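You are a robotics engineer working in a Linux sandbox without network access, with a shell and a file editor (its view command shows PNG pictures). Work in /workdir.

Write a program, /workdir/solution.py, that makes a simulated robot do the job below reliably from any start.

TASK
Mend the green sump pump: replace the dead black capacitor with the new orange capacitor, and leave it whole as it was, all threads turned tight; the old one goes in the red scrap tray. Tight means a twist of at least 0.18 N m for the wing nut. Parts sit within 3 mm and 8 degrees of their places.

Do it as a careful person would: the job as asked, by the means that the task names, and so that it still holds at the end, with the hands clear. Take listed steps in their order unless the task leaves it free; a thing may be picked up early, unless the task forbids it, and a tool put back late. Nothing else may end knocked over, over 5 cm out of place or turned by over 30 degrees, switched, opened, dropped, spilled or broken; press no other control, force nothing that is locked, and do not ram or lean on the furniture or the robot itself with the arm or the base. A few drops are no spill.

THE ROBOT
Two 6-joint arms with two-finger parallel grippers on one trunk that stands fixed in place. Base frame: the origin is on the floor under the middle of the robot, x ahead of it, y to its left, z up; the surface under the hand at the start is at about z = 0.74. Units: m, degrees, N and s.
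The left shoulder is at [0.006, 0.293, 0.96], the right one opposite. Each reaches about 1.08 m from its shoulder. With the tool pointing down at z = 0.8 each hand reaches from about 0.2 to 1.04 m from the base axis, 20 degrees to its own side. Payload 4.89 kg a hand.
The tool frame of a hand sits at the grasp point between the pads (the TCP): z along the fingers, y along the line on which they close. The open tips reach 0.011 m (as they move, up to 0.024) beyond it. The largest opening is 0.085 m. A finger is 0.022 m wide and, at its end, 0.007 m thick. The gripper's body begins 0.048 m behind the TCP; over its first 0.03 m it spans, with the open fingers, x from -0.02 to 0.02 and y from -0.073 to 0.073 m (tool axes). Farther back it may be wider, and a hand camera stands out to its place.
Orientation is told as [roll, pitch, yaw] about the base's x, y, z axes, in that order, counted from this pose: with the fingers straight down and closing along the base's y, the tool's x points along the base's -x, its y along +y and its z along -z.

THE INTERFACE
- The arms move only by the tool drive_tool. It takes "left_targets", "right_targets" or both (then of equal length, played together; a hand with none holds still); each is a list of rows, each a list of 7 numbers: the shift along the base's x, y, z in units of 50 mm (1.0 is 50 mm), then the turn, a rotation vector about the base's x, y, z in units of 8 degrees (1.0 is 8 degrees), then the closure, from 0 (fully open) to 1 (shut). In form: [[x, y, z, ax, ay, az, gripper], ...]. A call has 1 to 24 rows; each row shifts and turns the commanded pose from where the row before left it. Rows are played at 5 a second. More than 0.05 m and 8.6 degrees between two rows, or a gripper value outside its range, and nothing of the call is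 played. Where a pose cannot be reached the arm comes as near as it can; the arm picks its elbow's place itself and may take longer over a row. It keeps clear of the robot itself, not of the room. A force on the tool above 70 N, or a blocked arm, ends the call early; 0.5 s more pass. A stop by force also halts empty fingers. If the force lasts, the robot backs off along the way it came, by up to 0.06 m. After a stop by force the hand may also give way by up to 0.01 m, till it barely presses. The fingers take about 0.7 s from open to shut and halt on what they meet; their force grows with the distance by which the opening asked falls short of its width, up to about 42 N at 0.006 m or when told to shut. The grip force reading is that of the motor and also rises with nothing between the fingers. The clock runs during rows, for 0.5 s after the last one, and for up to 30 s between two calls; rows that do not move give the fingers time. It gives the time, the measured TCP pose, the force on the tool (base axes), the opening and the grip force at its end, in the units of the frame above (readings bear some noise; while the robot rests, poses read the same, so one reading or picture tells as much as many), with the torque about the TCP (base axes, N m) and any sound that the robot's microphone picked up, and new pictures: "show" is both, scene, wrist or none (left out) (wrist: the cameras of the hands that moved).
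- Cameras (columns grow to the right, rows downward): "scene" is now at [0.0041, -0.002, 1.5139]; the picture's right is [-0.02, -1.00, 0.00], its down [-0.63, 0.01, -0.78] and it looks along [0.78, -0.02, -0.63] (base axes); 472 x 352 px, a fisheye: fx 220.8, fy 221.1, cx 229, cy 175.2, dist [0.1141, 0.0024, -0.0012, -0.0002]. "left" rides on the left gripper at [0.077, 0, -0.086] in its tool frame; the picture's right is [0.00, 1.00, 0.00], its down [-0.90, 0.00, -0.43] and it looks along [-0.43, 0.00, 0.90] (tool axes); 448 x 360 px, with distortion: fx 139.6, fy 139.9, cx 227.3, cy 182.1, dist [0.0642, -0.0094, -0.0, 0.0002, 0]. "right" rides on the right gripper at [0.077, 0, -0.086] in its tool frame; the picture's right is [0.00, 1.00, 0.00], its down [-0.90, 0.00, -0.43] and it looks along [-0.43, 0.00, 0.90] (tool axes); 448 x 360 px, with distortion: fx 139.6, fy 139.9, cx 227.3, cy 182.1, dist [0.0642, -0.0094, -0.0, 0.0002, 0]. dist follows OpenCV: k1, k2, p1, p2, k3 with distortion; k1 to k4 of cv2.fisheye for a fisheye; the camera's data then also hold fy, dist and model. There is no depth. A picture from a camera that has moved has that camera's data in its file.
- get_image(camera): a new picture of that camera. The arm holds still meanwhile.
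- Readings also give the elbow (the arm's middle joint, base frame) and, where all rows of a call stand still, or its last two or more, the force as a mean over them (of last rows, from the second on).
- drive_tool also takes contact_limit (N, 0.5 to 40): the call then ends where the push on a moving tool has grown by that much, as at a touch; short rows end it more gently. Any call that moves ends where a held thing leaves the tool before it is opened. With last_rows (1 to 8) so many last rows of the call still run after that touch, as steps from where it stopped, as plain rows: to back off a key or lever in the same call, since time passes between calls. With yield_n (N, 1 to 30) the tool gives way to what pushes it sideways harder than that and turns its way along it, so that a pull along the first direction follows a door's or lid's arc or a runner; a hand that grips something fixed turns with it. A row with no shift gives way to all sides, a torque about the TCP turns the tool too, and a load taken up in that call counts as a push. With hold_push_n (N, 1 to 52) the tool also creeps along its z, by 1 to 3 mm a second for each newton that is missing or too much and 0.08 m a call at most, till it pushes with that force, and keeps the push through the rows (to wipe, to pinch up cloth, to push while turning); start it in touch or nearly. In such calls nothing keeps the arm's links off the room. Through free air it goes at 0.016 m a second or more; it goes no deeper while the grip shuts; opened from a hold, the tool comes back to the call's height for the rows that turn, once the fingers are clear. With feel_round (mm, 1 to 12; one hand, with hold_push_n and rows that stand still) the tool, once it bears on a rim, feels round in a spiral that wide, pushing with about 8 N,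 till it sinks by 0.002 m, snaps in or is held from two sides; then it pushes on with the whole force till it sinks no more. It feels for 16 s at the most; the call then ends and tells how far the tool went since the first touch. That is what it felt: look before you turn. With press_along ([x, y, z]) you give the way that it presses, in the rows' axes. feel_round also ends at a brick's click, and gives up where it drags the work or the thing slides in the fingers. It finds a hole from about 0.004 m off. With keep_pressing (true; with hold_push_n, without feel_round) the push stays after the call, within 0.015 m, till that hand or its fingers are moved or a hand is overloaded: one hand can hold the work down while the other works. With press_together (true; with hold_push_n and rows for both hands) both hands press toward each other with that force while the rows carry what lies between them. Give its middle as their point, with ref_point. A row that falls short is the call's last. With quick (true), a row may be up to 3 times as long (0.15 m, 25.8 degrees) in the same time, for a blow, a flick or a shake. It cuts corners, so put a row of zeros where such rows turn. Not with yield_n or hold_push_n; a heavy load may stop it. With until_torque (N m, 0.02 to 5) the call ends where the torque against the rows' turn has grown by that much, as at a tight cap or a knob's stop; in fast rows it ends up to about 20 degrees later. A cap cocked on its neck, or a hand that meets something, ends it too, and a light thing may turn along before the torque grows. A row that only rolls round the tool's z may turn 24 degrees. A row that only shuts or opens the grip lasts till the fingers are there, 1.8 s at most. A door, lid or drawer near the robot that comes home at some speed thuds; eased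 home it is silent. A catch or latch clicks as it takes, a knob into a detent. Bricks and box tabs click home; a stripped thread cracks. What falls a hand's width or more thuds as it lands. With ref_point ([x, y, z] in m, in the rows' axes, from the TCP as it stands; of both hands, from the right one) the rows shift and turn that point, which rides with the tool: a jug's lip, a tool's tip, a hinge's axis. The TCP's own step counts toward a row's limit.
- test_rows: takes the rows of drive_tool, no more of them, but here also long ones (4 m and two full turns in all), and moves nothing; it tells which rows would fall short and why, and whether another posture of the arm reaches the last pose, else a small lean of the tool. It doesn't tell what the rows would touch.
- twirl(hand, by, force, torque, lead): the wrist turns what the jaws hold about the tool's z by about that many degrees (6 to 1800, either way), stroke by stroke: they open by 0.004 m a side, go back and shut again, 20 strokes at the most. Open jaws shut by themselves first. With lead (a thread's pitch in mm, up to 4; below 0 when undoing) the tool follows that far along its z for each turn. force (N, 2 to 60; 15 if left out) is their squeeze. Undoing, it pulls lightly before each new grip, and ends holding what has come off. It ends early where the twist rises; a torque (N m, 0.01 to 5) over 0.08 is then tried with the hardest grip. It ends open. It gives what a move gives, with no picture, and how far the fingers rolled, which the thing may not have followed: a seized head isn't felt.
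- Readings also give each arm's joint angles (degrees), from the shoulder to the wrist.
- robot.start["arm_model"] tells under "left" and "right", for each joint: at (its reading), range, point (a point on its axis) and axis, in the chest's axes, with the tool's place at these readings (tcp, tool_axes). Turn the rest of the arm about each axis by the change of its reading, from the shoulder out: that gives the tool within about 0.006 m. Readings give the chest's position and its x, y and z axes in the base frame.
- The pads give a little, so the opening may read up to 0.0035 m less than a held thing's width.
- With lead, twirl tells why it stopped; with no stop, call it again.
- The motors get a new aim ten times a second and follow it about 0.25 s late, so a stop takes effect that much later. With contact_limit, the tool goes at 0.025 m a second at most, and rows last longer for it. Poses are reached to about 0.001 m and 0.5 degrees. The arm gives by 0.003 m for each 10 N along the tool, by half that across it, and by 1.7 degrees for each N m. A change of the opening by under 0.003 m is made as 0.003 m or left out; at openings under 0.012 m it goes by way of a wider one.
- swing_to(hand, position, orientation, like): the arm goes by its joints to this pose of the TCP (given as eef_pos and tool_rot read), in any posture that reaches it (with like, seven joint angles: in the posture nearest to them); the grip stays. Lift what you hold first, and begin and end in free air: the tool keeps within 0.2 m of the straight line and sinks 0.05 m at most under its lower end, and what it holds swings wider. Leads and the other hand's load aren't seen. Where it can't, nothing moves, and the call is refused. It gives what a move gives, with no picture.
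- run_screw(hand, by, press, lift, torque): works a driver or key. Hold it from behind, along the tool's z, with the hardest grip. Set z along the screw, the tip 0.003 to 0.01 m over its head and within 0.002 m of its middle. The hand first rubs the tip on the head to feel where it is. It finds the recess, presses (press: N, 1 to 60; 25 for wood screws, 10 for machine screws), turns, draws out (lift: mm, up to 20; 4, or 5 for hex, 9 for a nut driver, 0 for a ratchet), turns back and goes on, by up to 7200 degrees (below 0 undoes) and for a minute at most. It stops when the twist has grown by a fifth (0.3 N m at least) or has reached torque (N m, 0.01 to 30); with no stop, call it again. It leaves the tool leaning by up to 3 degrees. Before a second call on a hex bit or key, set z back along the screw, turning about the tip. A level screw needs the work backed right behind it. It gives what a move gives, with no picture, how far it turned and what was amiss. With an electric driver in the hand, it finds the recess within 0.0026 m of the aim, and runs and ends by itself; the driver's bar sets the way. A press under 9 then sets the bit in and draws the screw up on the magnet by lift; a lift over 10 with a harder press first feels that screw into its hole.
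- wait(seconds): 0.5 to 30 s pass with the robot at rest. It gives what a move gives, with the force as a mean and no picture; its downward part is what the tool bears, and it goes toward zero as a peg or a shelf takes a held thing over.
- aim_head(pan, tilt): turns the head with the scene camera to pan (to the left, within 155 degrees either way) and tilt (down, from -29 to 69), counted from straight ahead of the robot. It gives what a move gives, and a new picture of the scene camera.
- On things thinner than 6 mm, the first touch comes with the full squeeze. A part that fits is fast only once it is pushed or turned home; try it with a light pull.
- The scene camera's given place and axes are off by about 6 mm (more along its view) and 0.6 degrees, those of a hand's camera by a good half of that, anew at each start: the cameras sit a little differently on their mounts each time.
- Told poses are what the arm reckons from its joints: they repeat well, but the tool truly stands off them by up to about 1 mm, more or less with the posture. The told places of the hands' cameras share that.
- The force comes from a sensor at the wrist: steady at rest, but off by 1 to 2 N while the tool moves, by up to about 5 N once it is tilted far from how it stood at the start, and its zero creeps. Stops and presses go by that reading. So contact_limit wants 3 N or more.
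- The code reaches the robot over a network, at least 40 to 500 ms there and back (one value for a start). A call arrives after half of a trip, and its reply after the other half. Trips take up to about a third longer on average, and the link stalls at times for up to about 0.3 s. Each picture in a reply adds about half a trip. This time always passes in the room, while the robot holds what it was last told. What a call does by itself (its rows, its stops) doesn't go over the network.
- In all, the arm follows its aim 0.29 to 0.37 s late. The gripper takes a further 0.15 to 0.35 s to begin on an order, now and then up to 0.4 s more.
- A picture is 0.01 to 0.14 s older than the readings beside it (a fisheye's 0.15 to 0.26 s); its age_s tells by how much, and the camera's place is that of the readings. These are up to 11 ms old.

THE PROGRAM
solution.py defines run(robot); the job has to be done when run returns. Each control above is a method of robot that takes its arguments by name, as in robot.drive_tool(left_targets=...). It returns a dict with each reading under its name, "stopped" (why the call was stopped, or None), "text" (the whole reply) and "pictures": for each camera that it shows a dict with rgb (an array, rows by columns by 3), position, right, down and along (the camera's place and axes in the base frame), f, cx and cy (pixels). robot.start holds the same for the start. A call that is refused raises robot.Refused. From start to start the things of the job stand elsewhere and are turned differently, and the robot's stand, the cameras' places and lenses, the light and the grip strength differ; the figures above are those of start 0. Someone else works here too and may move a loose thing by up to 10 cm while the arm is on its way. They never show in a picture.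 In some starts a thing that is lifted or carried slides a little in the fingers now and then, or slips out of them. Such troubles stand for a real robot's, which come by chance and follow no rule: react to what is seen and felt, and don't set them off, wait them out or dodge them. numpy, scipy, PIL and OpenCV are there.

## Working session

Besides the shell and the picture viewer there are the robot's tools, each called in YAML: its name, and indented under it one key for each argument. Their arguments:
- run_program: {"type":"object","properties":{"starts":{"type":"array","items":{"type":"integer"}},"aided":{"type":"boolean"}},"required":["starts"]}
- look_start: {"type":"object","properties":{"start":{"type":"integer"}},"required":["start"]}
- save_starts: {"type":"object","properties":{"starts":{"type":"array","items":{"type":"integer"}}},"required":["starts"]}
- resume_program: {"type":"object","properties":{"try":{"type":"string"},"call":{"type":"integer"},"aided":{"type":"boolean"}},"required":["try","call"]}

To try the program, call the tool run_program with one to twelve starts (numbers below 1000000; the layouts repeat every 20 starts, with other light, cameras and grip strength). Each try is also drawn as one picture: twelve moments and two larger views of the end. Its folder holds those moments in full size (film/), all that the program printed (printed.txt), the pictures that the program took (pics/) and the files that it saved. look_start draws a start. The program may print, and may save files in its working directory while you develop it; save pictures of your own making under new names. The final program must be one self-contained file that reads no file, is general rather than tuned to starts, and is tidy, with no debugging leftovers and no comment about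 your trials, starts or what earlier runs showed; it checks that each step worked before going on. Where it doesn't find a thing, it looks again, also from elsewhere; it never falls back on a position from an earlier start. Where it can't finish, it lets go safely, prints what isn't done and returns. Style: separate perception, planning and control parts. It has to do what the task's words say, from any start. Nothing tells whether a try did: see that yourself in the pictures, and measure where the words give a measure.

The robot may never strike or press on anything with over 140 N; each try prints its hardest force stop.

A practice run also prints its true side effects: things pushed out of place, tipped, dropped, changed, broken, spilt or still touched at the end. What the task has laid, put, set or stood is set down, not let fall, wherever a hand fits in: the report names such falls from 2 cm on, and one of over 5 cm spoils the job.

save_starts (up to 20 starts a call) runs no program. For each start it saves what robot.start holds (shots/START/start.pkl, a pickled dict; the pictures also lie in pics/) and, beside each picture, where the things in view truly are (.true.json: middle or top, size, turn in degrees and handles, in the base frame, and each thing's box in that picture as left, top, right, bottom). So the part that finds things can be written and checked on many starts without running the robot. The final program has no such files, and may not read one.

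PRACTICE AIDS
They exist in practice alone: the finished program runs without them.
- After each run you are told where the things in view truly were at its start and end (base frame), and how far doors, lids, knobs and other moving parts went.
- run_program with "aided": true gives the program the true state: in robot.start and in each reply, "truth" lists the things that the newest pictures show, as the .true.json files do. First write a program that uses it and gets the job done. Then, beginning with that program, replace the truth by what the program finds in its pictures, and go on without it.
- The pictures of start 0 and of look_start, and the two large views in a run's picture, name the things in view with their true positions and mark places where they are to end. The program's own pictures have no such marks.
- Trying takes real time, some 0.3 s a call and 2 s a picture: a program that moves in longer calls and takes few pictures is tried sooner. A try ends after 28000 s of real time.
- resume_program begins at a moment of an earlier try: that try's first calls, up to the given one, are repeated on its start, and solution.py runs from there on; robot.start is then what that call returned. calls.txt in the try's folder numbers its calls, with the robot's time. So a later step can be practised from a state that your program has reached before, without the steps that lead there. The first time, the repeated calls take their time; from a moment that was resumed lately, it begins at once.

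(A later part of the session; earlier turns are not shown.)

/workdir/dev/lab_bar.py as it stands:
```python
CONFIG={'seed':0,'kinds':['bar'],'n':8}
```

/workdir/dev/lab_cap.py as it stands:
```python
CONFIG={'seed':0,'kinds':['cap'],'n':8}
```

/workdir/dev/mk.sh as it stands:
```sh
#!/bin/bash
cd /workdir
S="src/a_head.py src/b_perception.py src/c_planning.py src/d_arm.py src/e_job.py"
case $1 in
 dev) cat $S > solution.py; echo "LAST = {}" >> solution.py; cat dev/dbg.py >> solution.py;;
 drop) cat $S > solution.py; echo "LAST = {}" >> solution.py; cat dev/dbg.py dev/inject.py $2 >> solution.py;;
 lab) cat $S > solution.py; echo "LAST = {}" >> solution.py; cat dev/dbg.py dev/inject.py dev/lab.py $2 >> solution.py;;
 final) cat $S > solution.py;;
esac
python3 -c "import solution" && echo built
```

run_program:
  starts: [156,157,158,159]
  aided: true

```text
start 156: the program ran to its end; ended at 1680 s after 592 calls; force stops 0; side effects: sump cap new was dropped, not set down; picture: runs/041_start156/film.png
truly, at the start (base frame, m): new orange capacitor middle [0.648, -0.127, 0.767], turned 95.0 degrees; sump pump cover middle [0.757, 0.02, 0.918], turned -90.0 degrees; wing nut middle [0.813, 0.02, 0.93], turned -90.0 degrees; wing nut middle [0.711, -0.039, 0.93], turned -90.0 degrees; red scrap tray top [0.652, 0.214, 0.744], turned -83.0 degrees
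truly, at the end (base frame, m): new orange capacitor middle [0.585, -0.11, 0.767], turned -26.0 degrees; red cushion cap middle [0.775, 0.27, 0.746], turned 0.0 degrees; sump pump cover middle [0.468, 0.241, 0.786], turned -90.0 degrees; clamp bar middle [0.475, 0.02, 0.744], turned -90.0 degrees; wing nut middle [0.565, 0.049, 0.75], turned 71.0 degrees; wing nut middle [0.558, -0.036, 0.75], turned -53.0 degrees; wing nut middle [0.525, 0.12, 0.75], turned -47.0 degrees; dead black capacitor middle [0.652, 0.213, 0.771], turned -90.0 degrees; red scrap tray top [0.652, 0.214, 0.744], turned -83.0 degrees
new n173 [-29,-18,2] t90 e9 b90 m0.94 ok +33  
new n207 [-10,-16,2] t90 e5 b90 m0.97 ok +37  
new n245 [-12,-15,2] t90 e3 b90 m0.96 ok +37  
new n283 [-19,-9,2] t90 e3 b90 m0.96 ok +50  
new n334 [-12,-13,2] t90 e6 b90 m0.96 ok +58  
new n393 [-13,-10,2] t90 e8 b90 m0.99 ok +82  is not where@406
new n476 [-13,-18,2] t90 e10 b90 m0.94 ok +51  
new n528 [-26,-26,2] t90 e7 b90 m0.81 ok +45

start 157: the program ran to its end; ended at 1231 s after 483 calls; force stops 0; side effects: sump cap new was dropped, not set down; picture: runs/041_start157/film.png
truly, at the start (base frame, m): new orange capacitor middle [0.799, 0.149, 0.767], turned -161.0 degrees; sump pump cover middle [0.757, 0.02, 0.918], turned -90.0 degrees; wing nut middle [0.813, 0.02, 0.93], turned -90.0 degrees; wing nut middle [0.711, 0.079, 0.93], turned -90.0 degrees; wing nut middle [0.711, -0.039, 0.93], turned -90.0 degrees; red scrap tray top [0.747, 0.266, 0.744], turned -120.0 degrees
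truly, at the end (base frame, m): new orange capacitor middle [0.486, -0.001, 0.767], turned 94.0 degrees; red cushion cap middle [0.605, 0.224, 0.746], turned -106.0 degrees; sump pump cover middle [0.638, -0.151, 0.786], turned -90.0 degrees; clamp bar middle [0.495, 0.11, 0.744], turned -90.0 degrees; wing nut middle [0.565, 0.049, 0.75], turned 68.0 degrees; wing nut middle [0.585, 0.139, 0.75], turned 50.0 degrees; wing nut middle [0.565, -0.03, 0.75], turned -46.0 degrees; dead black capacitor middle [0.747, 0.266, 0.771], turned -135.0 degrees; red scrap tray top [0.747, 0.266, 0.744], turned -120.0 degrees
new n171 [10,13,2] t90 e13 b0 m0.98 ok +49  
new n221 [-32,-4,2] t90 e2 b90 m0.85 ok +40  
new n262 [-12,23,2] t90 e2 b90 m0.91 ok +60  
new n323 [0,0,14] t0 e0 b0 m0.00 ok +23  
new n348 [0,0,14] t0 e0 b0 m0.00 ok +23  
new n372 [-3,0,16] t0 e1 b0 m1.12 ok +31  
new n404 [0,0,14] t0 e0 b0 m0.00 ok +23  
new n428 [-29,0,2] t90 e2 b90 m0.96 ok +36

start 158: the program ran to its end; ended at 855 s after 345 calls; force stops 0; side effects: none; picture: runs/041_start158/film.png
truly, at the start (base frame, m): new orange capacitor middle [0.63, -0.112, 0.767], turned 58.0 degrees; sump pump cover middle [0.757, -0.03, 0.918], turned -90.0 degrees; wing nut middle [0.813, -0.03, 0.93], turned -90.0 degrees; wing nut middle [0.711, 0.029, 0.93], turned -90.0 degrees; wing nut middle [0.711, -0.089, 0.93], turned -90.0 degrees; red scrap tray top [0.8, 0.154, 0.744], turned -66.0 degrees
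truly, at the end (base frame, m): new orange capacitor middle [0.711, 0.034, 0.755], turned 109.0 degrees; red cushion cap middle [0.496, -0.021, 0.746], turned -32.0 degrees; sump pump cover middle [0.736, -0.238, 0.786], turned 0.0 degrees; clamp bar middle [0.525, -0.15, 0.744], turned -90.0 degrees; wing nut middle [0.565, -0.059, 0.75], turned -81.0 degrees; wing nut middle [0.566, 0.02, 0.75], turned 51.0 degrees; wing nut middle [0.615, -0.19, 0.75], turned -46.0 degrees; dead black capacitor middle [0.801, 0.151, 0.771], turned -90.0 degrees; red scrap tray top [0.801, 0.155, 0.744], turned -66.0 degrees
new n181 [-36,2,2] t90 e3 b90 m0.95 ok +50  
new n232 [-3,3,16] t0 e9 b0 m1.09 ok +31  
new n264 [0,-1,15] t18 e8 b0 m0.00 ok +24  
new n289 [-3,6,2] t90 e17 b0 m0.88 FAIL the new capacitor was not found +49 t90 is not where@307

start 159: the program ran to its end; ended at 1430 s after 566 calls; force stops 0; side effects: none; picture: runs/041_start159/film.png
truly, at the start (base frame, m): new orange capacitor middle [0.492, -0.009, 0.767], turned 99.0 degrees; sump pump cover middle [0.607, -0.08, 0.918], turned -90.0 degrees; wing nut middle [0.663, -0.08, 0.93], turned -90.0 degrees; wing nut middle [0.561, -0.021, 0.93], turned -90.0 degrees; wing nut middle [0.561, -0.139, 0.93], turned -90.0 degrees; red scrap tray top [0.517, 0.131, 0.744], turned -87.0 degrees
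truly, at the end (base frame, m): new orange capacitor middle [0.335, -0.071, 0.767], turned 14.0 degrees; red cushion cap middle [0.425, -0.291, 0.746], turned -45.0 degrees; sump pump cover middle [0.555, -0.268, 0.786], turned 0.0 degrees; clamp bar middle [0.344, -0.18, 0.744], turned -89.0 degrees; wing nut middle [0.415, -0.12, 0.75], turned -69.0 degrees; wing nut middle [0.435, -0.21, 0.75], turned 52.0 degrees; wing nut middle [0.414, -0.04, 0.75], turned -49.0 degrees; dead black capacitor middle [0.518, 0.13, 0.771], turned -90.0 degrees; red scrap tray top [0.517, 0.131, 0.744], turned -87.0 degrees; casing tube middle [0.605, 0.33, 0.809], turned -90.0 degrees
new n165 [4,12,2] t90 e5 b90 m0.86 ok +64  is not where@180
new n231 [0,0,14] t0 e0 b0 m0.77 ok +24  
new n256 [-5,0,16] t0 e8 b90 m0.83 ok +45  
new n302 [-20,0,2] t90 e4 b90 m0.82 ok +71  
new n374 [0,0,14] t0 e1 b0 m0.00 ok +24  
new n399 [1,1,15] t45 e10 b90 m0.90 ok +60  is caught on@420|no way found@432
new n460 [-40,-7,1] t63 e12 b90 m1.04 ok +61  
new n523 [0,0,14] t0 e1 b0 m0.00 ok +24
```

```bash
cd /workdir && dev/mk.sh lab dev/lab_bar.py
```

```text
built
```

run_program:
  starts: [143,145,160]
  aided: true

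```text
start 143: the program ran to its end; ended at 742 s after 293 calls; force stops 1, the hardest at 70 N; side effects: none; picture: runs/042_start143/film.png
truly, at the start (base frame, m): new orange capacitor middle [0.782, 0.01, 0.767], turned 137.0 degrees; sump pump cover middle [0.657, -0.08, 0.918], turned -90.0 degrees; wing nut middle [0.713, -0.08, 0.93], turned -90.0 degrees; wing nut middle [0.611, -0.021, 0.93], turned -90.0 degrees; wing nut middle [0.611, -0.139, 0.93], turned -90.0 degrees; red scrap tray top [0.513, 0.118, 0.744], turned -59.0 degrees
truly, at the end (base frame, m): new orange capacitor middle [0.782, 0.01, 0.767], turned 137.0 degrees; red cushion cap middle [0.645, -0.08, 0.908], turned -90.0 degrees; sump pump cover middle [0.597, -0.28, 0.786], turned -90.0 degrees; clamp bar middle [0.432, -0.111, 0.744], turned -89.0 degrees; wing nut middle [0.485, -0.098, 0.746], turned -60.0 degrees; wing nut middle [0.475, -0.19, 0.75], turned 52.0 degrees; wing nut middle [0.466, -0.03, 0.75], turned -47.0 degrees; dead black capacitor middle [0.645, -0.08, 0.883], turned -90.0 degrees; red scrap tray top [0.513, 0.118, 0.744], turned -59.0 degrees
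bar n144 [-26,-8,0] t0 e1 b0 m0.96 ok +17  
bar n162 [-21,-3,0] t180 e2 b0 m0.99 FAIL the trouble keeps coming back +126  fingers did not@177|fingers did not@195|is not where@214|fingers did not@237|is not where@261|is not where@288

start 145: the program ran to its end; ended at 867 s after 327 calls; force stops 0; side effects: none; picture: runs/042_start145/film.png
truly, at the start (base frame, m): new orange capacitor middle [0.728, -0.149, 0.767], turned 16.0 degrees; sump pump cover middle [0.607, 0.02, 0.918], turned -90.0 degrees; wing nut middle [0.663, 0.02, 0.93], turned -90.0 degrees; wing nut middle [0.561, 0.079, 0.93], turned -90.0 degrees; wing nut middle [0.561, -0.039, 0.93], turned -90.0 degrees; red scrap tray top [0.689, 0.204, 0.744], turned -125.0 degrees; green sump pump middle [0.604, 0.008, 0.836], turned -90.0 degrees; casing tube middle [0.605, 0.43, 0.809], turned -90.0 degrees; red scrap tray middle [0.689, 0.204, 0.755], turned -125.0 degrees
truly, at the end (base frame, m): new orange capacitor middle [0.728, -0.149, 0.767], turned 16.0 degrees; red cushion cap middle [0.595, 0.02, 0.908], turned -90.0 degrees; sump pump cover middle [0.417, 0.3, 0.786], turned -90.0 degrees; clamp bar middle [0.354, -0.01, 0.744], turned -89.0 degrees; wing nut middle [0.415, 0.061, 0.75], turned 71.0 degrees; wing nut middle [0.435, 0.14, 0.75], turned 52.0 degrees; wing nut middle [0.495, 0.2, 0.75], turned -5.0 degrees; dead black capacitor middle [0.595, 0.02, 0.883], turned -90.0 degrees; red scrap tray top [0.689, 0.204, 0.744], turned -125.0 degrees
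bar n158 [-24,-3,0] t0 e6 b0 m0.98 ok +18  
bar n178 [-19,-5,0] t180 e3 b0 m0.92 ok +16 t180 
bar n195 [-34,-2,0] t0 e1 b0 m0.84 ok +26  
bar n224 [-24,-3,0] t0 e6 b0 m0.98 ok +18  
bar n243 [-24,-3,0] t0 e1 b0 m0.00 ok +14  
bar n258 [-24,-3,0] t0 e6 b0 m0.98 ok +18  
bar n277 [-24,-3,0] t0 e1 b0 m0.00 ok +14  
bar n292 [-24,-3,0] t0 e5 b0 m0.97 ok +18

start 160: the program ran to its end; ended at 859 s after 353 calls; force stops 0; side effects: none; picture: runs/042_start160/film.png
truly, at the start (base frame, m): new orange capacitor middle [0.747, -0.329, 0.767], turned -178.0 degrees; sump pump cover middle [0.857, -0.13, 0.918], turned -90.0 degrees; wing nut middle [0.913, -0.13, 0.93], turned -90.0 degrees; wing nut middle [0.811, -0.189, 0.93], turned -90.0 degrees; red scrap tray top [0.743, 0.103, 0.744], turned -55.0 degrees
truly, at the end (base frame, m): new orange capacitor middle [0.747, -0.329, 0.767], turned -178.0 degrees; red cushion cap middle [0.845, -0.13, 0.908], turned -90.0 degrees; sump pump cover middle [0.576, -0.241, 0.786], turned -90.0 degrees; clamp bar middle [0.812, -0.134, 0.876], turned 93.0 degrees; wing nut middle [0.666, -0.149, 0.75], turned -64.0 degrees; wing nut middle [0.703, -0.245, 0.746], turned 96.0 degrees; dead black capacitor middle [0.845, -0.13, 0.883], turned -90.0 degrees; red scrap tray top [0.743, 0.103, 0.744], turned -55.0 degrees
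bar n158 [0,0,18] t0 e2 b0 m1.04 ok +23  
bar n182 [1,-19,0] t0 e2 b0 m1.00 ok +16  
bar n199 [-1,-13,0] t180 e2 b0 m0.94 ok +28 t180 
bar n230 [0,0,18] t180 e1 b0 m0.00 ok +23 t178 
bar n255 [-3,0,14] t180 e4 b0 m0.96 FAIL the trouble keeps coming back +90 t180 fingers met something@269|fingers met something@280|fingers met something@295|hand met something@309|fingers met something@327|fingers met something@345
```

```bash
cd /workdir && dev/mk.sh lab dev/lab_cap.py
```

```text
built
```

run_program:
  starts: [136,137,161]
  aided: true

```text
start 136: the program ran to its end; ended at 981 s after 344 calls; force stops 0; side effects: none; picture: runs/043_start136/film.png
truly, at the start (base frame, m): new orange capacitor middle [0.648, -0.127, 0.767], turned 95.0 degrees; sump pump cover middle [0.757, 0.02, 0.918], turned -90.0 degrees; wing nut middle [0.813, 0.02, 0.93], turned -90.0 degrees; wing nut middle [0.711, 0.079, 0.93], turned -90.0 degrees; wing nut middle [0.711, -0.039, 0.93], turned -90.0 degrees; red scrap tray top [0.652, 0.214, 0.744], turned -83.0 degrees; casing tube middle [0.755, 0.43, 0.809], turned -90.0 degrees; red scrap tray middle [0.652, 0.214, 0.755], turned -83.0 degrees
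truly, at the end (base frame, m): new orange capacitor middle [0.648, -0.127, 0.767], turned 95.0 degrees; red cushion cap middle [0.636, 0.22, 0.75], turned 135.0 degrees; sump pump cover middle [0.466, 0.24, 0.786], turned -90.0 degrees; clamp bar middle [0.475, 0.02, 0.744], turned -90.0 degrees; wing nut middle [0.564, 0.049, 0.75], turned 70.0 degrees; wing nut middle [0.564, -0.03, 0.75], turned 51.0 degrees; wing nut middle [0.534, 0.129, 0.75], turned -49.0 degrees; dead black capacitor middle [0.745, 0.02, 0.883], turned -90.0 degrees; red scrap tray top [0.652, 0.214, 0.744], turned -83.0 degrees
cap n162 [-17,28,1] t0 e1 b0 m1.10 ok +17  
cap n182 [-22,31,1] t180 e2 b180 m1.08 ok +50  
cap n235 [-19,29,1] t0 e1 b0 m1.11 ok +18  
cap n257 [-20,30,1] t0 e1 b0 m1.11 ok +19  
cap n277 [-20,30,1] t0 e1 b0 m1.11 ok +18  
cap n296 FAIL the cushion cap was not found +39 t180

start 137: the program ran to its end; ended at 757 s after 289 calls; force stops 0; side effects: none; picture: runs/043_start137/film.png
truly, at the start (base frame, m): new orange capacitor middle [0.799, 0.149, 0.767], turned -161.0 degrees; sump pump cover middle [0.757, 0.02, 0.918], turned -90.0 degrees; wing nut middle [0.711, 0.079, 0.93], turned -90.0 degrees; wing nut middle [0.711, -0.039, 0.93], turned -90.0 degrees; red scrap tray top [0.747, 0.266, 0.744], turned -120.0 degrees
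truly, at the end (base frame, m): new orange capacitor middle [0.799, 0.149, 0.767], turned -161.0 degrees; red cushion cap middle [0.73, 0.043, 0.891], turned 172.0 degrees; sump pump cover middle [0.637, -0.151, 0.786], turned -90.0 degrees; clamp bar middle [0.485, 0.1, 0.744], turned -90.0 degrees; wing nut middle [0.565, 0.049, 0.75], turned 70.0 degrees; wing nut middle [0.585, 0.139, 0.75], turned 52.0 degrees; wing nut middle [0.565, -0.03, 0.75], turned -50.0 degrees; dead black capacitor middle [0.745, 0.019, 0.883], turned -89.0 degrees; red scrap tray top [0.747, 0.266, 0.744], turned -120.0 degrees
cap n161 [-14,20,1] t0 e2 b0 m1.10 ok +18  
cap n182 [-12,20,1] t0 e1 b0 m1.10 ok +18  
cap n201 [-12,19,1] t0 e2 b0 m1.10 ok +18  
cap n220 [-1,2,15] t90 e3 b90 m1.06 FAIL the trouble keeps coming back +62 t90 no way found@232|no way found@240|no way found@250|no way found@260|no way found@272|no way found@282

start 161: the program ran to its end; ended at 1134 s after 448 calls; force stops 0; side effects: none; picture: runs/043_start161/film.png
truly, at the start (base frame, m): new orange capacitor middle [0.725, -0.151, 0.767], turned 35.0 degrees; sump pump cover middle [0.807, 0.02, 0.918], turned -90.0 degrees; wing nut middle [0.761, 0.079, 0.93], turned -90.0 degrees; wing nut middle [0.761, -0.039, 0.93], turned -90.0 degrees; red scrap tray top [0.796, 0.273, 0.744], turned -68.0 degrees
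truly, at the end (base frame, m): new orange capacitor middle [0.725, -0.151, 0.767], turned 35.0 degrees; red cushion cap middle [0.635, -0.11, 0.746], turned -165.0 degrees; sump pump cover middle [0.506, 0.11, 0.786], turned -89.0 degrees; clamp bar middle [0.646, 0.241, 0.744], turned -90.0 degrees; wing nut middle [0.616, 0.049, 0.75], turned 71.0 degrees; wing nut middle [0.615, -0.03, 0.75], turned -50.0 degrees; dead black capacitor middle [0.795, 0.02, 0.883], turned -90.0 degrees; red scrap tray top [0.796, 0.273, 0.744], turned -68.0 degrees
cap n159 [-6,-7,1] t180 e14 b90 m0.94 ok +55  
cap n215 [-16,-13,1] t0 e2 b0 m1.10 ok +18  
cap n235 [-15,-10,1] t0 e1 b0 m1.10 ok +31  fingers did not@252
cap n268 [-16,-13,1] t0 e2 b0 m1.10 ok +18  
cap n287 [-16,-13,1] t0 e3 b0 m1.10 ok +18  
cap n306 [-9,-6,1] t180 e3 b180 m1.08 ok +51  
cap n358 ? b180 m1.08 ok +52  
cap n411 [-15,-12,1] t0 e3 b0 m0.95 ok +18
```

```bash
cd /workdir; ls; ls runs | tail -20; wc -l src/*.py; cat dev/mk.sh
```

```text
dev
pics
runs
shots
solution.py
src
start0
tab.py
tmp
038_start149
038_start150
038_start151
039_start149
039_start151
039_start152
039_start153
040_start152
040_start154
040_start155
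041_start156
041_start157
041_start158
041_start159
042_start143
042_start145
042_start160
043_start136
043_start137
043_start161
  231 src/a_head.py
  354 src/b_perception.py
  401 src/c_planning.py
  142 src/d_arm.py
  631 src/e_job.py
 1759 total
#!/bin/bash
cd /workdir
S="src/a_head.py src/b_perception.py src/c_planning.py src/d_arm.py src/e_job.py"
case $1 in
 dev) cat $S > solution.py; echo "LAST = {}" >> solution.py; cat dev/dbg.py >> solution.py;;
 drop) cat $S > solution.py; echo "LAST = {}" >> solution.py; cat dev/dbg.py dev/inject.py $2 >> solution.py;;
 lab) cat $S > solution.py; echo "LAST = {}" >> solution.py; cat dev/dbg.py dev/inject.py dev/lab.py $2 >> solution.py;;
 final) cat $S > solution.py;;
esac
python3 -c "import solution" && echo built
```

```bash
cd /workdir; cat src/a_head.py src/b_perception.py
```

```text
"""Replaces the run capacitor of the sump pump and puts the pump together again.

The file has four parts: what is known of the robot and the pump, perception (pictures to poses),
planning (grasps, parking places, routes) and control (arm motions and the steps of the job).
Lengths are in metres and angles in degrees, in the robot's base frame unless said otherwise.
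"""
from copy import copy
from dataclasses import dataclass, replace
from itertools import permutations, product

import cv2
import numpy as np
from scipy.spatial.transform import Rotation

# ======================================================================================
# Geometry
# ======================================================================================

UP = np.array([0.0, 0.0, 1.0])


def wrap(angle, period=360.0):
    return (angle + period / 2) % period - period / 2


def unit(angle):
    return np.array([np.cos(np.radians(angle)), np.sin(np.radians(angle)), 0.0])


def bearing(vector):
    return float(np.degrees(np.arctan2(vector[1], vector[0])))


def flat_distance(a, b):
    return float(np.hypot(a[0] - b[0], a[1] - b[1]))


def at_height(point, z):
    return np.array([point[0], point[1], z], float)


def about_z(angle):
    cos, sin, _ = unit(angle)
    return np.array([[cos, -sin, 0.0], [sin, cos, 0.0], [0.0, 0.0, 1.0]])


def attitude(yaw, tilt):
    """Axes of a part that is turned by yaw and has tipped that way by tilt."""
    cos, sin, _ = unit(tilt)
    return about_z(yaw) @ np.array([[cos, 0.0, sin], [0.0, 1.0, 0.0], [-sin, 0.0, cos]])


def tool_axes(yaw, lean=(0.0, 0.0)):
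    """Axes of a tool that is rolled by yaw and whose fingers lean along the level vector lean."""
    tilt = Rotation.from_rotvec([lean[1], -lean[0], 0.0], degrees=True).as_matrix()
    return tilt @ about_z(yaw) @ np.diag([-1.0, 1.0, -1.0])


def ring(radius, *heights, x=0.0, y=0.0):
    return np.array([(x, y, z) + radius * unit(angle) for z in heights for angle in range(0, 360, 20)])


def block(xs, ys, zs):
    return np.array(list(product(xs, ys, zs)), float)


# ======================================================================================
# What is known of the robot and of the pump
# ======================================================================================

TABLE = 0.74
FULL_OPENING = 0.085
ARM_AXIS = {'left': np.array([0.06, 0.42]), 'right': np.array([0.06, -0.42])}
SHOULDER, UPPER_ARM, FOREARM = 0.96, 0.425, 0.392
REST = {'left': np.array([0.36, 0.31, 1.17]), 'right': np.array([0.36, -0.31, 1.17])}
ROLL_RANGE = 168.0
WRIST = 0.242             # from the TCP back to the middle of the wrist
WRIST_ASIDE = 0.134       # from there to the plane of the arm


def fingertip_reach(opening):
    """How far the fingertips stand beyond the TCP."""
    return float(np.interp(opening, [0, 0.015, 0.032, 0.05, 0.085], [0.024, 0.0243, 0.0235, 0.0207, 0.0108]))


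@dataclass(frozen=True)
class Kind:
    """Measures of one kind of part. Its yaw is that of the axis along which the pads lie."""
    name: str
    height: float
    radius: float           # of its footprint
    period: float           # turn after which it looks the same; 0 for a round part
    width: float = 0.0      # between the pads
    tips: float = 0.0       # height of the fingertips over its foot when it is gripped
    opening: float = 0.0    # of the jaws on the way down
    seat: float = 0.0       # height of its foot over the table when it is in the pump
    entry: float = 0.0      # how far over that it first meets the pump
    play: float = 0.0       # a touch within this height of the seat means that it has gone in
    draw: float = 0.0       # straight lift that takes it clear of the pump
    press: float = 0.0      # N with which it is pushed home
    squeeze: float = 0.0    # opening that is asked to grip it; more than 0 for a part that gives


NUT = Kind('wing nut', 0.020, 0.016, 180, 0.0316, 0.0020, 0.048, 0.186, 0.006, 0.0025, 0.030)
COVER = Kind('cover', 0.0893, 0.080, 360, 0.0116, 0.0605, 0.066, 0.132, 0.060, 0.0120, 0.075, 8.0)
BAR = Kind('clamp bar', 0.008, 0.040, 180, 0.0139, 0.0012, 0.034, 0.175, 0.008, 0.0055, 0.030, 34.0)
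CAP = Kind('cushion cap', 0.013, 0.020, 0, 0.0389, 0.0015, 0.060, 0.162, 0.009, 0.0040, 0.045, 6.0, 0.036)
OLD = Kind('dead capacitor', 0.055, 0.015, 0, 0.0297, 0.0260, 0.050, 0.116, 0.020, 0.0100, 0.090)
NEW = Kind('new capacitor', 0.055, 0.015, 0, 0.0297, 0.0260, 0.050, 0.116, 0.020, 0.0100, 0.090, 14.0)
TRAY = Kind('scrap tray', 0.030, 0.088, 180)

STUD_CIRCLE = 0.068
STUD_TURNS = 6.0          # turns of a wing nut between tight and free
PITCH = 0.001
NUT_TIGHT = NUT.seat - STUD_TURNS * PITCH
TIGHT_TORQUE = 0.30       # N m, well over the 0.18 that is asked
DECK = COVER.seat         # height of the open pump's top
LID = 0.057               # height of the cover's flat top over its foot
TRAY_FLOOR = 0.004
TRAY_HALF = np.array([0.052, 0.067])
WORK_AREA = np.array([[-0.42, -0.50], [0.21, 0.355]])     # corners of this job's share of the bench, from the pump


@dataclass(frozen=True)
class Lying:
    """How a part that has tipped over is gripped, and turned toward upright."""
    along: float            # how far from its foot the jaws take it
    tips: float             # height of the fingertips over the floor
    pitches: tuple = ()     # of the hand, at the grip and at the release


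# By kind and tilt. The dead capacitor looks much the same standing or lying, and this grip suits both.
LYING = {NUT: {98: Lying(0.015, -0.0008, (3.0, -62.0)), 180: Lying(0.016, 0.0005, (0.0, -45.0))},
         CAP: {90: Lying(0.009, 0.012, (35.0, -55.0)), 180: Lying(0.0065, 0.001, (35.0, -55.0))},
         NEW: {90: Lying(0.036, 0.004, (35.0, -55.0)), 180: Lying(0.022, 0.025, (35.0, -55.0))},
         OLD: {90: Lying(0.028, 0.004)}}

WING = ((0.0045, 0.002), (0.0075, 0.002), (0.0158, 0.0135), (0.0158, 0.020), (0.011, 0.020), (0.0045, 0.010))
EARS = [STUD_CIRCLE * unit(angle) + 0.048 * UP for angle in (30, 150, 270)]
HANDLE = ((0.033, LID), (0.030, 0.075), (0.020, 0.087), (0.008, 0.091))

# Each part as convex pieces of one colour, from its foot up. The last gives its own colour.
SHAPES = {
    NUT: [('bore', ring(0.0028, 0.0)), ('brass', np.vstack([ring(0.0075, 0.0), ring(0.0055, 0.010)])),
          ('bore', ring(0.0028, 0.010)),
          *(('brass', np.vstack([block((-0.00175, 0.00175), [side * y], [z]) for y, z in WING])) for side in (1, -1))],
    COVER: [('any', np.vstack([ring(0.056, 0.0, LID), *(ear + ring(0.014, 0.0) for ear in EARS)])),
            *(('hole', ear + ring(0.0036, 0.0)) for ear in EARS),
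            ('steel', ring(0.047, LID)),
            ('rust', np.vstack([block((-x, x), (-0.0055, 0.0055), [z]) for x, z in HANDLE])),
            ('white', block((-0.023, 0.023), (0.0095, 0.0375), [LID]))],
    BAR: [('white', np.vstack([ring(0.007, 0.008, x=x) for x in (-0.033, 0.033)]))],
    CAP: [('red', ring(0.0195, 0.0, 0.013))],
    OLD: [('any', ring(0.015, 0.0, 0.060)), ('black', ring(0.014, 0.005, 0.051))],
    NEW: [('orange', np.vstack([ring(0.0125, 0.0, 0.055), ring(0.015, 0.003, 0.052)]))],
    TRAY: [('red', block((-0.055, 0.0, 0.055), (-0.070, 0.0, 0.070), (0.0, 0.030)))],
}


def corners(kind, own=False):
    """All corners of a part's shape, or only those of the pieces that have its own colour."""
    return np.vstack([piece for name, piece in SHAPES[kind] if not own or name == SHAPES[kind][-1][0]])


def foot_height(kind, axes):
    """Height over the floor of the foot of a part that rests on it with these axes."""
    return max(0.0, -(corners(kind) @ axes[2]).min())


@dataclass(eq=False)
class Pose:
    """Where a thing of some kind is."""
    kind: Kind
    pos: np.ndarray = None        # middle of its foot
    yaw: float = 0.0
    tilt: float = 0               # toward its yaw, if it has tipped over

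    @property
    def axes(self):
        return attitude(self.yaw, self.tilt)

    def point(self, along):
        """The point on its axis that is so far from its foot."""
        return self.pos + self.axes[:, 2] * along

    @property
    def corners(self):
        return self.pos + corners(self.kind) @ self.axes.T

    @property
    def middle(self):
        return self.point(self.kind.height / 2)

    @property
    def base(self):
        """The point under its middle on what it rests on."""
        return at_height(self.middle, self.pos[2] - foot_height(self.kind, self.axes))

    @property
    def top(self):
        return self.base[2] + max(self.kind.height, 2 * self.kind.radius if self.tilt % 180 else 0.0)

    @property
    def aloft(self):
        """Tells whether it is in or on the pump, or on another part."""
        return self.base[2] > TABLE + 0.03

    @property
    def period(self):
        return 360 if self.tilt % 180 else self.kind.period


@dataclass(eq=False)
class Part(Pose):
    """A part, where it was last seen, and where it belongs in the pump."""
    home: np.ndarray = None
    fitted: bool = False
    turns: float = 0.0            # of a wing nut, counted from tight

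    def adopt(self, pose):
        self.pos, self.yaw, self.tilt = pose.pos, pose.yaw, pose.tilt


class Failure(Exception):
    """The job can't be finished."""


class Mishap(Exception):
    """A step went wrong and may be tried again."""


# ======================================================================================
# Perception
# ======================================================================================

def ramp(value, low, high):
    return np.clip((value - low) / (high - low), 0.0, 1.0)


def local_median(values, low, high, window):
    return low + (high - low) / 255 * cv2.medianBlur(np.uint8(ramp(values, low, high) * 255), int(window) | 1)


@dataclass
class Tones:
    """How much redder, yellower and lighter than the wood each pixel is, and the wood around it."""
    red: np.ndarray
    yellow: np.ndarray
    light: np.ndarray
    glare: np.ndarray       # lightness of the surroundings
    cast: np.ndarray        # red and yellow of the surroundings


def faded(t):
    """How much a pixel lacks the warm colour of the surface around it, be that the wood or the red tray."""
    likeness = ramp(t.red + t.yellow - t.cast, -0.02, -0.13) * ramp(t.red - t.yellow, -0.12, -0.04)
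    for outline in cv2.findContours(np.uint8(t.red > 0.25), cv2.RETR_EXTERNAL, cv2.CHAIN_APPROX_SIMPLE)[0]:
        if cv2.contourArea(outline) > 500:
            inside = cv2.fillConvexPoly(np.zeros(t.red.shape, np.uint8), cv2.convexHull(outline), 1) > 0
            likeness[inside] = ramp(t.red[inside] / np.percentile(t.red[inside], 60), 0.8, 0.45)
    return likeness


# How much a pixel looks like each colour, from 0 to 1.
COLOURS = {
    'brass': lambda t: ramp(t.yellow - t.red + 0.2 * np.maximum(t.light, 0), 0.05, 0.30)
    * ramp(t.red + 0.22 * t.light, 0.24, 0.14) * ramp(t.red, -0.30, -0.18),
    'bore': lambda t: 1 - COLOURS['brass'](t),
    'orange': lambda t: ramp(t.red + 0.22 * t.light + 0.1 * t.yellow, 0.10, 0.34) * ramp(t.yellow, 0.0, 0.10),
    'red': lambda t: ramp(t.red, 0.12, 0.48) * ramp(t.yellow, 0.25, 0.12),
    'green': lambda t: ramp(t.red - t.yellow, -0.12, -0.36) * ramp(t.red, -0.15, -0.28),
    'white': lambda t: ramp(t.light - t.glare, -0.05, 0.55) * ramp(np.abs(t.red - t.yellow), 0.30, 0.15),
    'steel': lambda t: ramp(t.red + t.yellow, -0.02, -0.26) * ramp(t.light, -1.0, -0.7),
    'rust': lambda t: 1 - COLOURS['steel'](t),
    'black': faded,
    'any': lambda t: np.full(t.red.shape, 0.5),
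    'hole': lambda t: ramp(t.light, -0.1, -1.1),
    'wood': lambda t: ramp(np.abs(t.red - t.yellow), 0.10, 0.06) * ramp(np.abs(t.red + t.yellow + 0.05), 0.28, 0.22)
    * ramp(np.abs(t.light - t.glare + 0.1), 0.55, 0.45),
}
LEAST_QUALITY = {NUT: 0.30, COVER: 0.28, BAR: 0.40, CAP: 0.50, OLD: 0.42, NEW: 0.40, TRAY: 0.50}


class View:
    """One picture: its camera, and its colours relative to the wood of the table."""

    def __init__(self, picture, shift=0.0):
        self.origin = np.asarray(picture['position'], float) + shift
        self.axes = np.array([picture['right'], picture['down'], picture['along']], float).T
        self.focal = np.array([picture['f'], picture.get('fy', picture['f'])], float)
        self.middle = np.array([picture['cx'], picture['cy']], float)
        terms = np.append(picture.get('dist', []), np.zeros(5))
        if picture.get('model') == 'fisheye':
            self.angles = np.linspace(0.0, 1.5, 400)
            slope, terms = self.angles, terms[:4]
        else:
            self.angles = np.linspace(0.0, 1.15, 400)
            slope, terms = np.tan(self.angles), terms[[0, 1, 4]]
        self.radii = np.maximum.accumulate(slope * np.polyval([*terms[::-1], 1.0], slope ** 2))
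        logs = np.log(cv2.GaussianBlur(np.asarray(picture['rgb'], np.float32), (0, 0), 0.6) + 8)
        self.size = np.array(logs.shape[1::-1])
        tones = np.dstack([logs[..., 0] - logs[..., 1], logs[..., 1] - logs[..., 2], logs.mean(axis=2)])
        red, yellow, light = np.moveaxis(tones - self._wood(tones), 2, 0)
        hand_width = 0.11 * self.focal[0] / max(self.origin[2] - TABLE, 0.1)
        self.tones = Tones(red, yellow, light, local_median(light, -0.1, 0.9, 71),
                           local_median(red + yellow, -0.3, 0.1, hand_width))
        self._maps, self._kept = {}, np.ones(red.shape)

    def _wood(self, tones):
        pixels = np.mgrid[4:self.size[0]:8, 4:self.size[1]:8].reshape(2, -1).T
        x, y, _ = self.on_plane(pixels, TABLE).T
        samples = tones[pixels[:, 1], pixels[:, 0]]
        lit = samples[:, 2] > np.percentile(samples[:, 2], 75) - 0.8
        on_table = lit & (np.abs(x - 0.68) < 0.33) & (np.abs(y) < 0.45)
        return np.median(samples[on_table if on_table.sum() > 40 else lit], axis=0)

    def project(self, points):
        local = (points - self.origin) @ self.axes
        aside = np.maximum(np.hypot(local[..., 0], local[..., 1]), 1e-9)
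        radius = np.interp(np.arctan2(aside, local[..., 2]), self.angles, self.radii)
        return self.middle + self.focal * local[..., :2] * (radius / aside)[..., None]

    def rays(self, pixels):
        offset = (pixels - self.middle) / self.focal
        radius = np.maximum(np.linalg.norm(offset, axis=-1, keepdims=True), 1e-9)
        angle = np.interp(radius, self.radii, self.angles)
        return np.concatenate([offset / radius * np.sin(angle), np.cos(angle)], axis=-1) @ self.axes.T

    def on_plane(self, pixels, z):
        rays = self.rays(pixels)
        return self.origin + rays * (z - self.origin[2]) / np.minimum(rays[..., 2:], -1e-3)

    def outline(self, points):
        return cv2.convexHull(self.project(points).astype(np.float32))

    def area(self, points):
        return cv2.contourArea(self.outline(points))

    def hides(self, points, point):
        """Tells whether a thing with these corners covers that point in the picture."""
        return cv2.pointPolygonTest(self.outline(points), self.project(point).tolist(), False) > 0

    def without(self, points):
        """This view, with no colour where a thing with these corners is."""
        view = copy(self)
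        view._maps = {}
        view._kept = cv2.fillConvexPoly(self._kept.copy(), np.int32(np.rint(self.outline(points))), 0.0)
        return view

    def colour(self, name):
        if name not in self._maps:
            likeness = np.float32(COLOURS[name](self.tones) * self._kept)
            self._maps[name] = cv2.GaussianBlur(likeness, (0, 0), 0.7)
        return self._maps[name]

    def sample(self, values, points):
        """Values of a map at a grid of points."""
        return cv2.remap(np.float32(values), np.float32(self.project(points)), None, cv2.INTER_LINEAR)

    def shows(self, name, points):
        """Tells for each point whether the picture has that colour where the point would be."""
        pixels = np.rint(self.project(points)).astype(int)
        inside = np.all((pixels >= 0) & (pixels < self.size), axis=-1)
        column, row = np.moveaxis(np.clip(pixels, 0, self.size - 1), -1, 0)
        return inside & (self.colour(name)[row, column] > 0.5)

    def blobs(self, name):
        """Middles and areas of the patches that have that colour."""
        mask = cv2.morphologyEx((self.colour(name) > 0.45).astype(np.uint8), cv2.MORPH_CLOSE, np.ones((3, 3)))
        _, _, stats, middles = cv2.connectedComponentsWithStats(mask)
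        return zip(middles[1:], stats[1:, cv2.CC_STAT_AREA])


@dataclass(eq=False)
class Sighting(Pose):
    """A part as a picture shows it."""
    quality: float = 0.0        # how well it stands out
    agreement: float = 0.0      # how well its outline fits
    eye: np.ndarray = None      # where the camera was

    @property
    def foot_shows(self):
        return bool((self.eye - self.middle) @ self.axes[:, 2] < 0)


class Match:
    """Draws a shape into a patch of a picture, and rates how well the colours agree."""

    def __init__(self, view, kind, tilt, points):
        shape = SHAPES[kind][::-1] if tilt > 135 else SHAPES[kind]
        shape = [piece for piece in shape if piece[0] != 'bore' or not 45 < tilt < 135]
        self.view, self.shape = view, shape
        self.names = list(dict.fromkeys(name for name, _ in SHAPES[kind][::-1]))
        self.vertices = np.vstack([vertices for _, vertices in shape])
        self.breaks = np.cumsum([len(vertices) for _, vertices in shape])[:-1]
        pixels = view.project(points)
        self.corner = pixels.min(axis=0) - 5
        extent = pixels.max(axis=0) + 5 - self.corner
        self.zoom = min(4.0, 260 / extent.max())
        warp = np.hstack([np.eye(2), -self.corner[:, None]]) * self.zoom
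        self.canvas = tuple(int(length) for length in extent * self.zoom)
        self.maps = [cv2.warpAffine(view.colour(name), warp, self.canvas, borderValue=0.4) for name in self.names]
        self.gains = [likeness - cv2.GaussianBlur(likeness, (0, 0), 3 * self.zoom) + 0.15 * (likeness - 0.5)
                      for likeness in self.maps]

    def draw(self, pos, axes):
        pixels = (self.view.project(pos + self.vertices @ axes.T) - self.corner) * self.zoom
        labels = np.full(self.canvas[::-1], 255, np.uint8)
        for (name, _), piece in zip(self.shape, np.split(np.rint(pixels * 16).astype(np.int32), self.breaks)):
            cv2.fillConvexPoly(labels, cv2.convexHull(piece), self.names.index(name), shift=4)
        return labels

    def score(self, pos, axes):
        labels = self.draw(pos, axes)
        return sum(float(gain[labels == k].sum()) for k, gain in enumerate(self.gains))

    def agreement(self, pos, axes):
        """Correlation between the picture and the shape, blurred as the camera would."""
        drawn = cv2.GaussianBlur((self.draw(pos, axes) == 0).astype(np.float32), (0, 0), 1.2 * self.zoom)
        return float(cv2.matchTemplate(self.maps[0], drawn, cv2.TM_CCOEFF_NORMED)[0, 0])

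    def quality(self, pos, axes):
        """How much more of the shape's own colour there is within its outline than just around it."""
        inside = self.draw(pos, axes) == 0
        gap = cv2.distanceTransform((~inside).astype(np.uint8), cv2.DIST_L2, 3) / self.zoom
        around = (gap > 1.0) & (gap < 4.5)
        if not inside.any() or not around.any():
            return 0.0
        return float(self.maps[0][inside].mean() - self.maps[0][around].mean())


def climb(score, start, steps, halvings):
    """Pattern search for the highest score."""
    best, top = np.array(start, float), score(np.array(start, float))
    moves = [sign * move for move in np.diag(steps) if move.any() for sign in (1, -1)]
    for scale in 0.5 ** np.arange(halvings):
        for _ in range(6):
            before = top
            for move in moves:
                value = score(best + move * scale)
                if value > top:
                    best, top = best + move * scale, value
            if top == before:
                break
    return top, best


def fit_part(view, kind, middle, floor, tilt):
    """Best pose, at this tilt and on a floor of this height, of a part whose own colour is seen about middle."""
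    vertices, own = (corners(kind, own) @ attitude(0.0, tilt).T for own in (False, True))
    pivot = (own.min(axis=0) + own.max(axis=0)) / 2
    z = floor + foot_height(kind, attitude(0.0, tilt))
    x, y, _ = view.on_plane(middle, z + pivot[2])
    span = np.linalg.norm((vertices - pivot)[:, :2], axis=1).max()
    match = Match(view, kind, tilt, ring(1.1 * span + 0.010, floor, z + vertices[:, 2].max(), x=x, y=y))

    def pose(state):
        x, y, yaw, scale = state
        return np.array([x, y, z + pivot[2]]) - scale * about_z(yaw) @ pivot, scale * attitude(yaw, tilt)

    def score(state):
        return match.score(*pose(state)) if abs(state[3] - 1) < 0.1 else -np.inf

    period = Pose(kind, tilt=tilt).period
    turn = 8.0 if period else 0.0
    tries = [climb(score, (x, y, yaw, 1.0), (0.003, 0.003, turn, 0.0), 1) for yaw in range(0, max(period, 1), 30)]
    tries = [climb(score, state, (0.0015, 0.0015, turn / 2, 0.04), 5)
             for _, state in sorted(tries, key=lambda found: -found[0])[:2]]
    _, state = max(tries, key=lambda found: found[0])
    pos, axes = pose(state)
    seen = Sighting(kind, at_height(pos, z), wrap(state[2]), tilt,
                    match.quality(pos, axes), match.agreement(pos, axes), view.origin)
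    flipped = replace(seen, pos=seen.point(kind.height), yaw=wrap(seen.yaw + 180), tilt=180 - tilt)
    if kind is CAP:
        return seen if hollow_shows(view, seen) == seen.foot_shows else flipped
    return max(seen, flipped, key=lambda way: foot_marks(view, way)) if kind is NEW else seen


def hollow_shows(view, cap):
    """Tells whether the end of the cap that faces the camera is its hollow foot; its top is evenly lit."""
    rings = [ring(radius, 0.0 if cap.foot_shows else CAP.height) for radius in np.linspace(0.002, 0.0135, 5)]
    light = view.sample(view.tones.light, cap.pos + np.array(rings) @ cap.axes.T)
    return (light + np.roll(light, light.shape[1] // 2, axis=1)).std() > 0.06


def foot_marks(view, capacitor):
    """How plainly the picture shows the new capacitor's foot: its dark contacts if it stands, else its silver band."""
    tones = view.tones
    if capacitor.tilt % 180:
        toward = bearing((capacitor.eye - capacitor.pos) @ capacitor.axes)
        arc = NEW.radius * np.array([unit(toward + angle) for angle in range(-40, 41, 10)])
        band = capacitor.pos + np.array([arc + UP * height for height in np.arange(0.001, 0.0101, 0.001)]) @ capacitor.axes.T
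        return view.sample(tones.light / 2 - tones.red - tones.yellow, band).mean(axis=1).max()
    face = capacitor.pos + ring(0.006, 0.0)[None]
    return -view.sample(tones.light + tones.red, face).mean() if capacitor.foot_shows else 0.15


def looks_dark(view, seen):
    """Tells whether some of a capacitor is darker than the wood, as grey paper is not."""
    points = np.array([seen.pos + ring(0.012, height) @ seen.axes.T for height in np.linspace(0.008, 0.047, 6)])
    return np.percentile(view.sample(view.tones.light, points), 15) < -0.12


def sightings(view, part, near, radius):
    """Each way to see the part within radius of near, on a floor of that height. The likeliest is first."""
    kind = part.kind
    own = corners(kind, own=True)
    centre = (own.min(axis=0) + own.max(axis=0)) / 2
    middles = [view.project(near + about_z(part.yaw) @ centre)]
    for middle, area in view.blobs(SHAPES[kind][-1][0]):
        spot = view.on_plane(middle, near[2] + centre[2])
        if flat_distance(spot, near) < radius + kind.radius and 0.2 < area / view.area(spot + own - centre) < 3.0:
            middles.append(middle)
    tilts = [0] if part.fitted else [0, *LYING.get(kind, ())]
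    fits = [fit_part(view, kind, middle, near[2], tilt)
            for middle in middles if np.all((middle >= 0) & (middle < view.size)) for tilt in tilts]
    fits = [replace(seen, agreement=seen.agreement - 0.03 * (seen.tilt != part.tilt)) for seen in fits
            if seen.quality > LEAST_QUALITY[kind] and flat_distance(seen.middle, near) < radius
            and (kind is not OLD or looks_dark(view, seen))]
    return sorted(fits, key=lambda seen: flat_distance(seen.middle, near) - 0.05 * seen.quality - seen.agreement)


def best_pair(seen):
    """The two sightings from different places that bear each other out best, as (merit, better, other)."""
    def worth(sighting):
        return sighting.agreement + (sighting.quality - np.linalg.norm(sighting.pos - sighting.eye)) / 4

    pairs = [(0.6 * worth(a) + 0.4 * worth(b) - 5 * flat_distance(a.middle, b.middle), a, b)
             for a, b in permutations(seen, 2)
             if np.linalg.norm(a.eye - b.eye) > 0.08 and a.tilt == b.tilt and np.linalg.norm(a.base - b.base) < 0.025]
    return max(pairs, key=lambda pair: pair[0], default=(0.0, None, None))


def triangulated(one, other):
    """The first sighting, moved along its line of sight to where that comes nearest to the other's."""
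    rays = np.array([one.middle - one.eye, other.eye - other.middle]).T
    share = np.linalg.lstsq(rays, other.eye - one.eye, rcond=None)[0][0]
    return replace(one, pos=one.pos + (share - 1) * rays[:, 0])


def merged(best, best_axes, other, other_axes):
    """One sighting from two between which the hand has rolled, and the camera's offset in the tool's frame."""
    offset = np.append(np.linalg.solve((other_axes - best_axes)[:2, :2], (other.middle - best.middle)[:2]), 0.0)
    pos = at_height(best.pos - best_axes @ offset, best.pos[2])
    return replace(best, pos=pos, yaw=best.yaw + wrap(other.yaw - best.yaw, 180) / 2), offset


def find_pump(view):
    """Foot of the pump, roughly, from its green body; None if the picture doesn't show it."""
    fits = []
    for middle, area in view.blobs('green'):
        x, y, _ = view.on_plane(middle, TABLE + 0.04)
        if 0.3 < x < 1.1 and abs(y) < 0.7:
            fits.append((abs(np.log(area / view.area(ring(0.045, TABLE, TABLE + 0.10, x=x, y=y)))), x, y))
    return np.array([*min(fits)[1:], TABLE]) if fits and min(fits)[0] < 0.9 else None


def stud_circle(studs):
    """Foot and yaw of the pump from the places of its three studs."""
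    centre = at_height(np.mean(studs, axis=0), TABLE)
    return centre, bearing(sum(about_z(-120 * k) @ (stud - centre) for k, stud in enumerate(studs)))


def pump_pose(view, rough):
    """Foot and yaw of the closed pump, from its cover and wing nuts; None if the picture doesn't show them."""
    for cover in sightings(view, Part(COVER, fitted=True), rough + UP * COVER.seat, 0.10):
        studs = [cover.pos + STUD_CIRCLE * unit(cover.yaw - 90 + 120 * k) for k in range(3)]
        nuts = [sightings(view, Part(NUT, fitted=True), at_height(stud, TABLE + NUT_TIGHT), 0.015) for stud in studs]
        if all(nuts):
            return stud_circle([seen[0].pos for seen in nuts])
    return None


def sag(view, kind, pos, axes, down):
    """How far along down a held part is seen to be from the pose that it should have."""
    vertices = pos + corners(kind) @ axes.T
    match = Match(view, kind, 0, np.vstack([vertices - 0.005 * down, vertices + 0.02 * down]))

    def score(state):
        return match.score(pos + state[0] * down + state[1] * axes[:, 1], axes)

    tries = [climb(score, (depth, 0.0), (0.002, 0.001), 4) for depth in (0.0, 0.006, 0.012)]
    return float(max(tries, key=lambda found: found[0])[1][0])
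```

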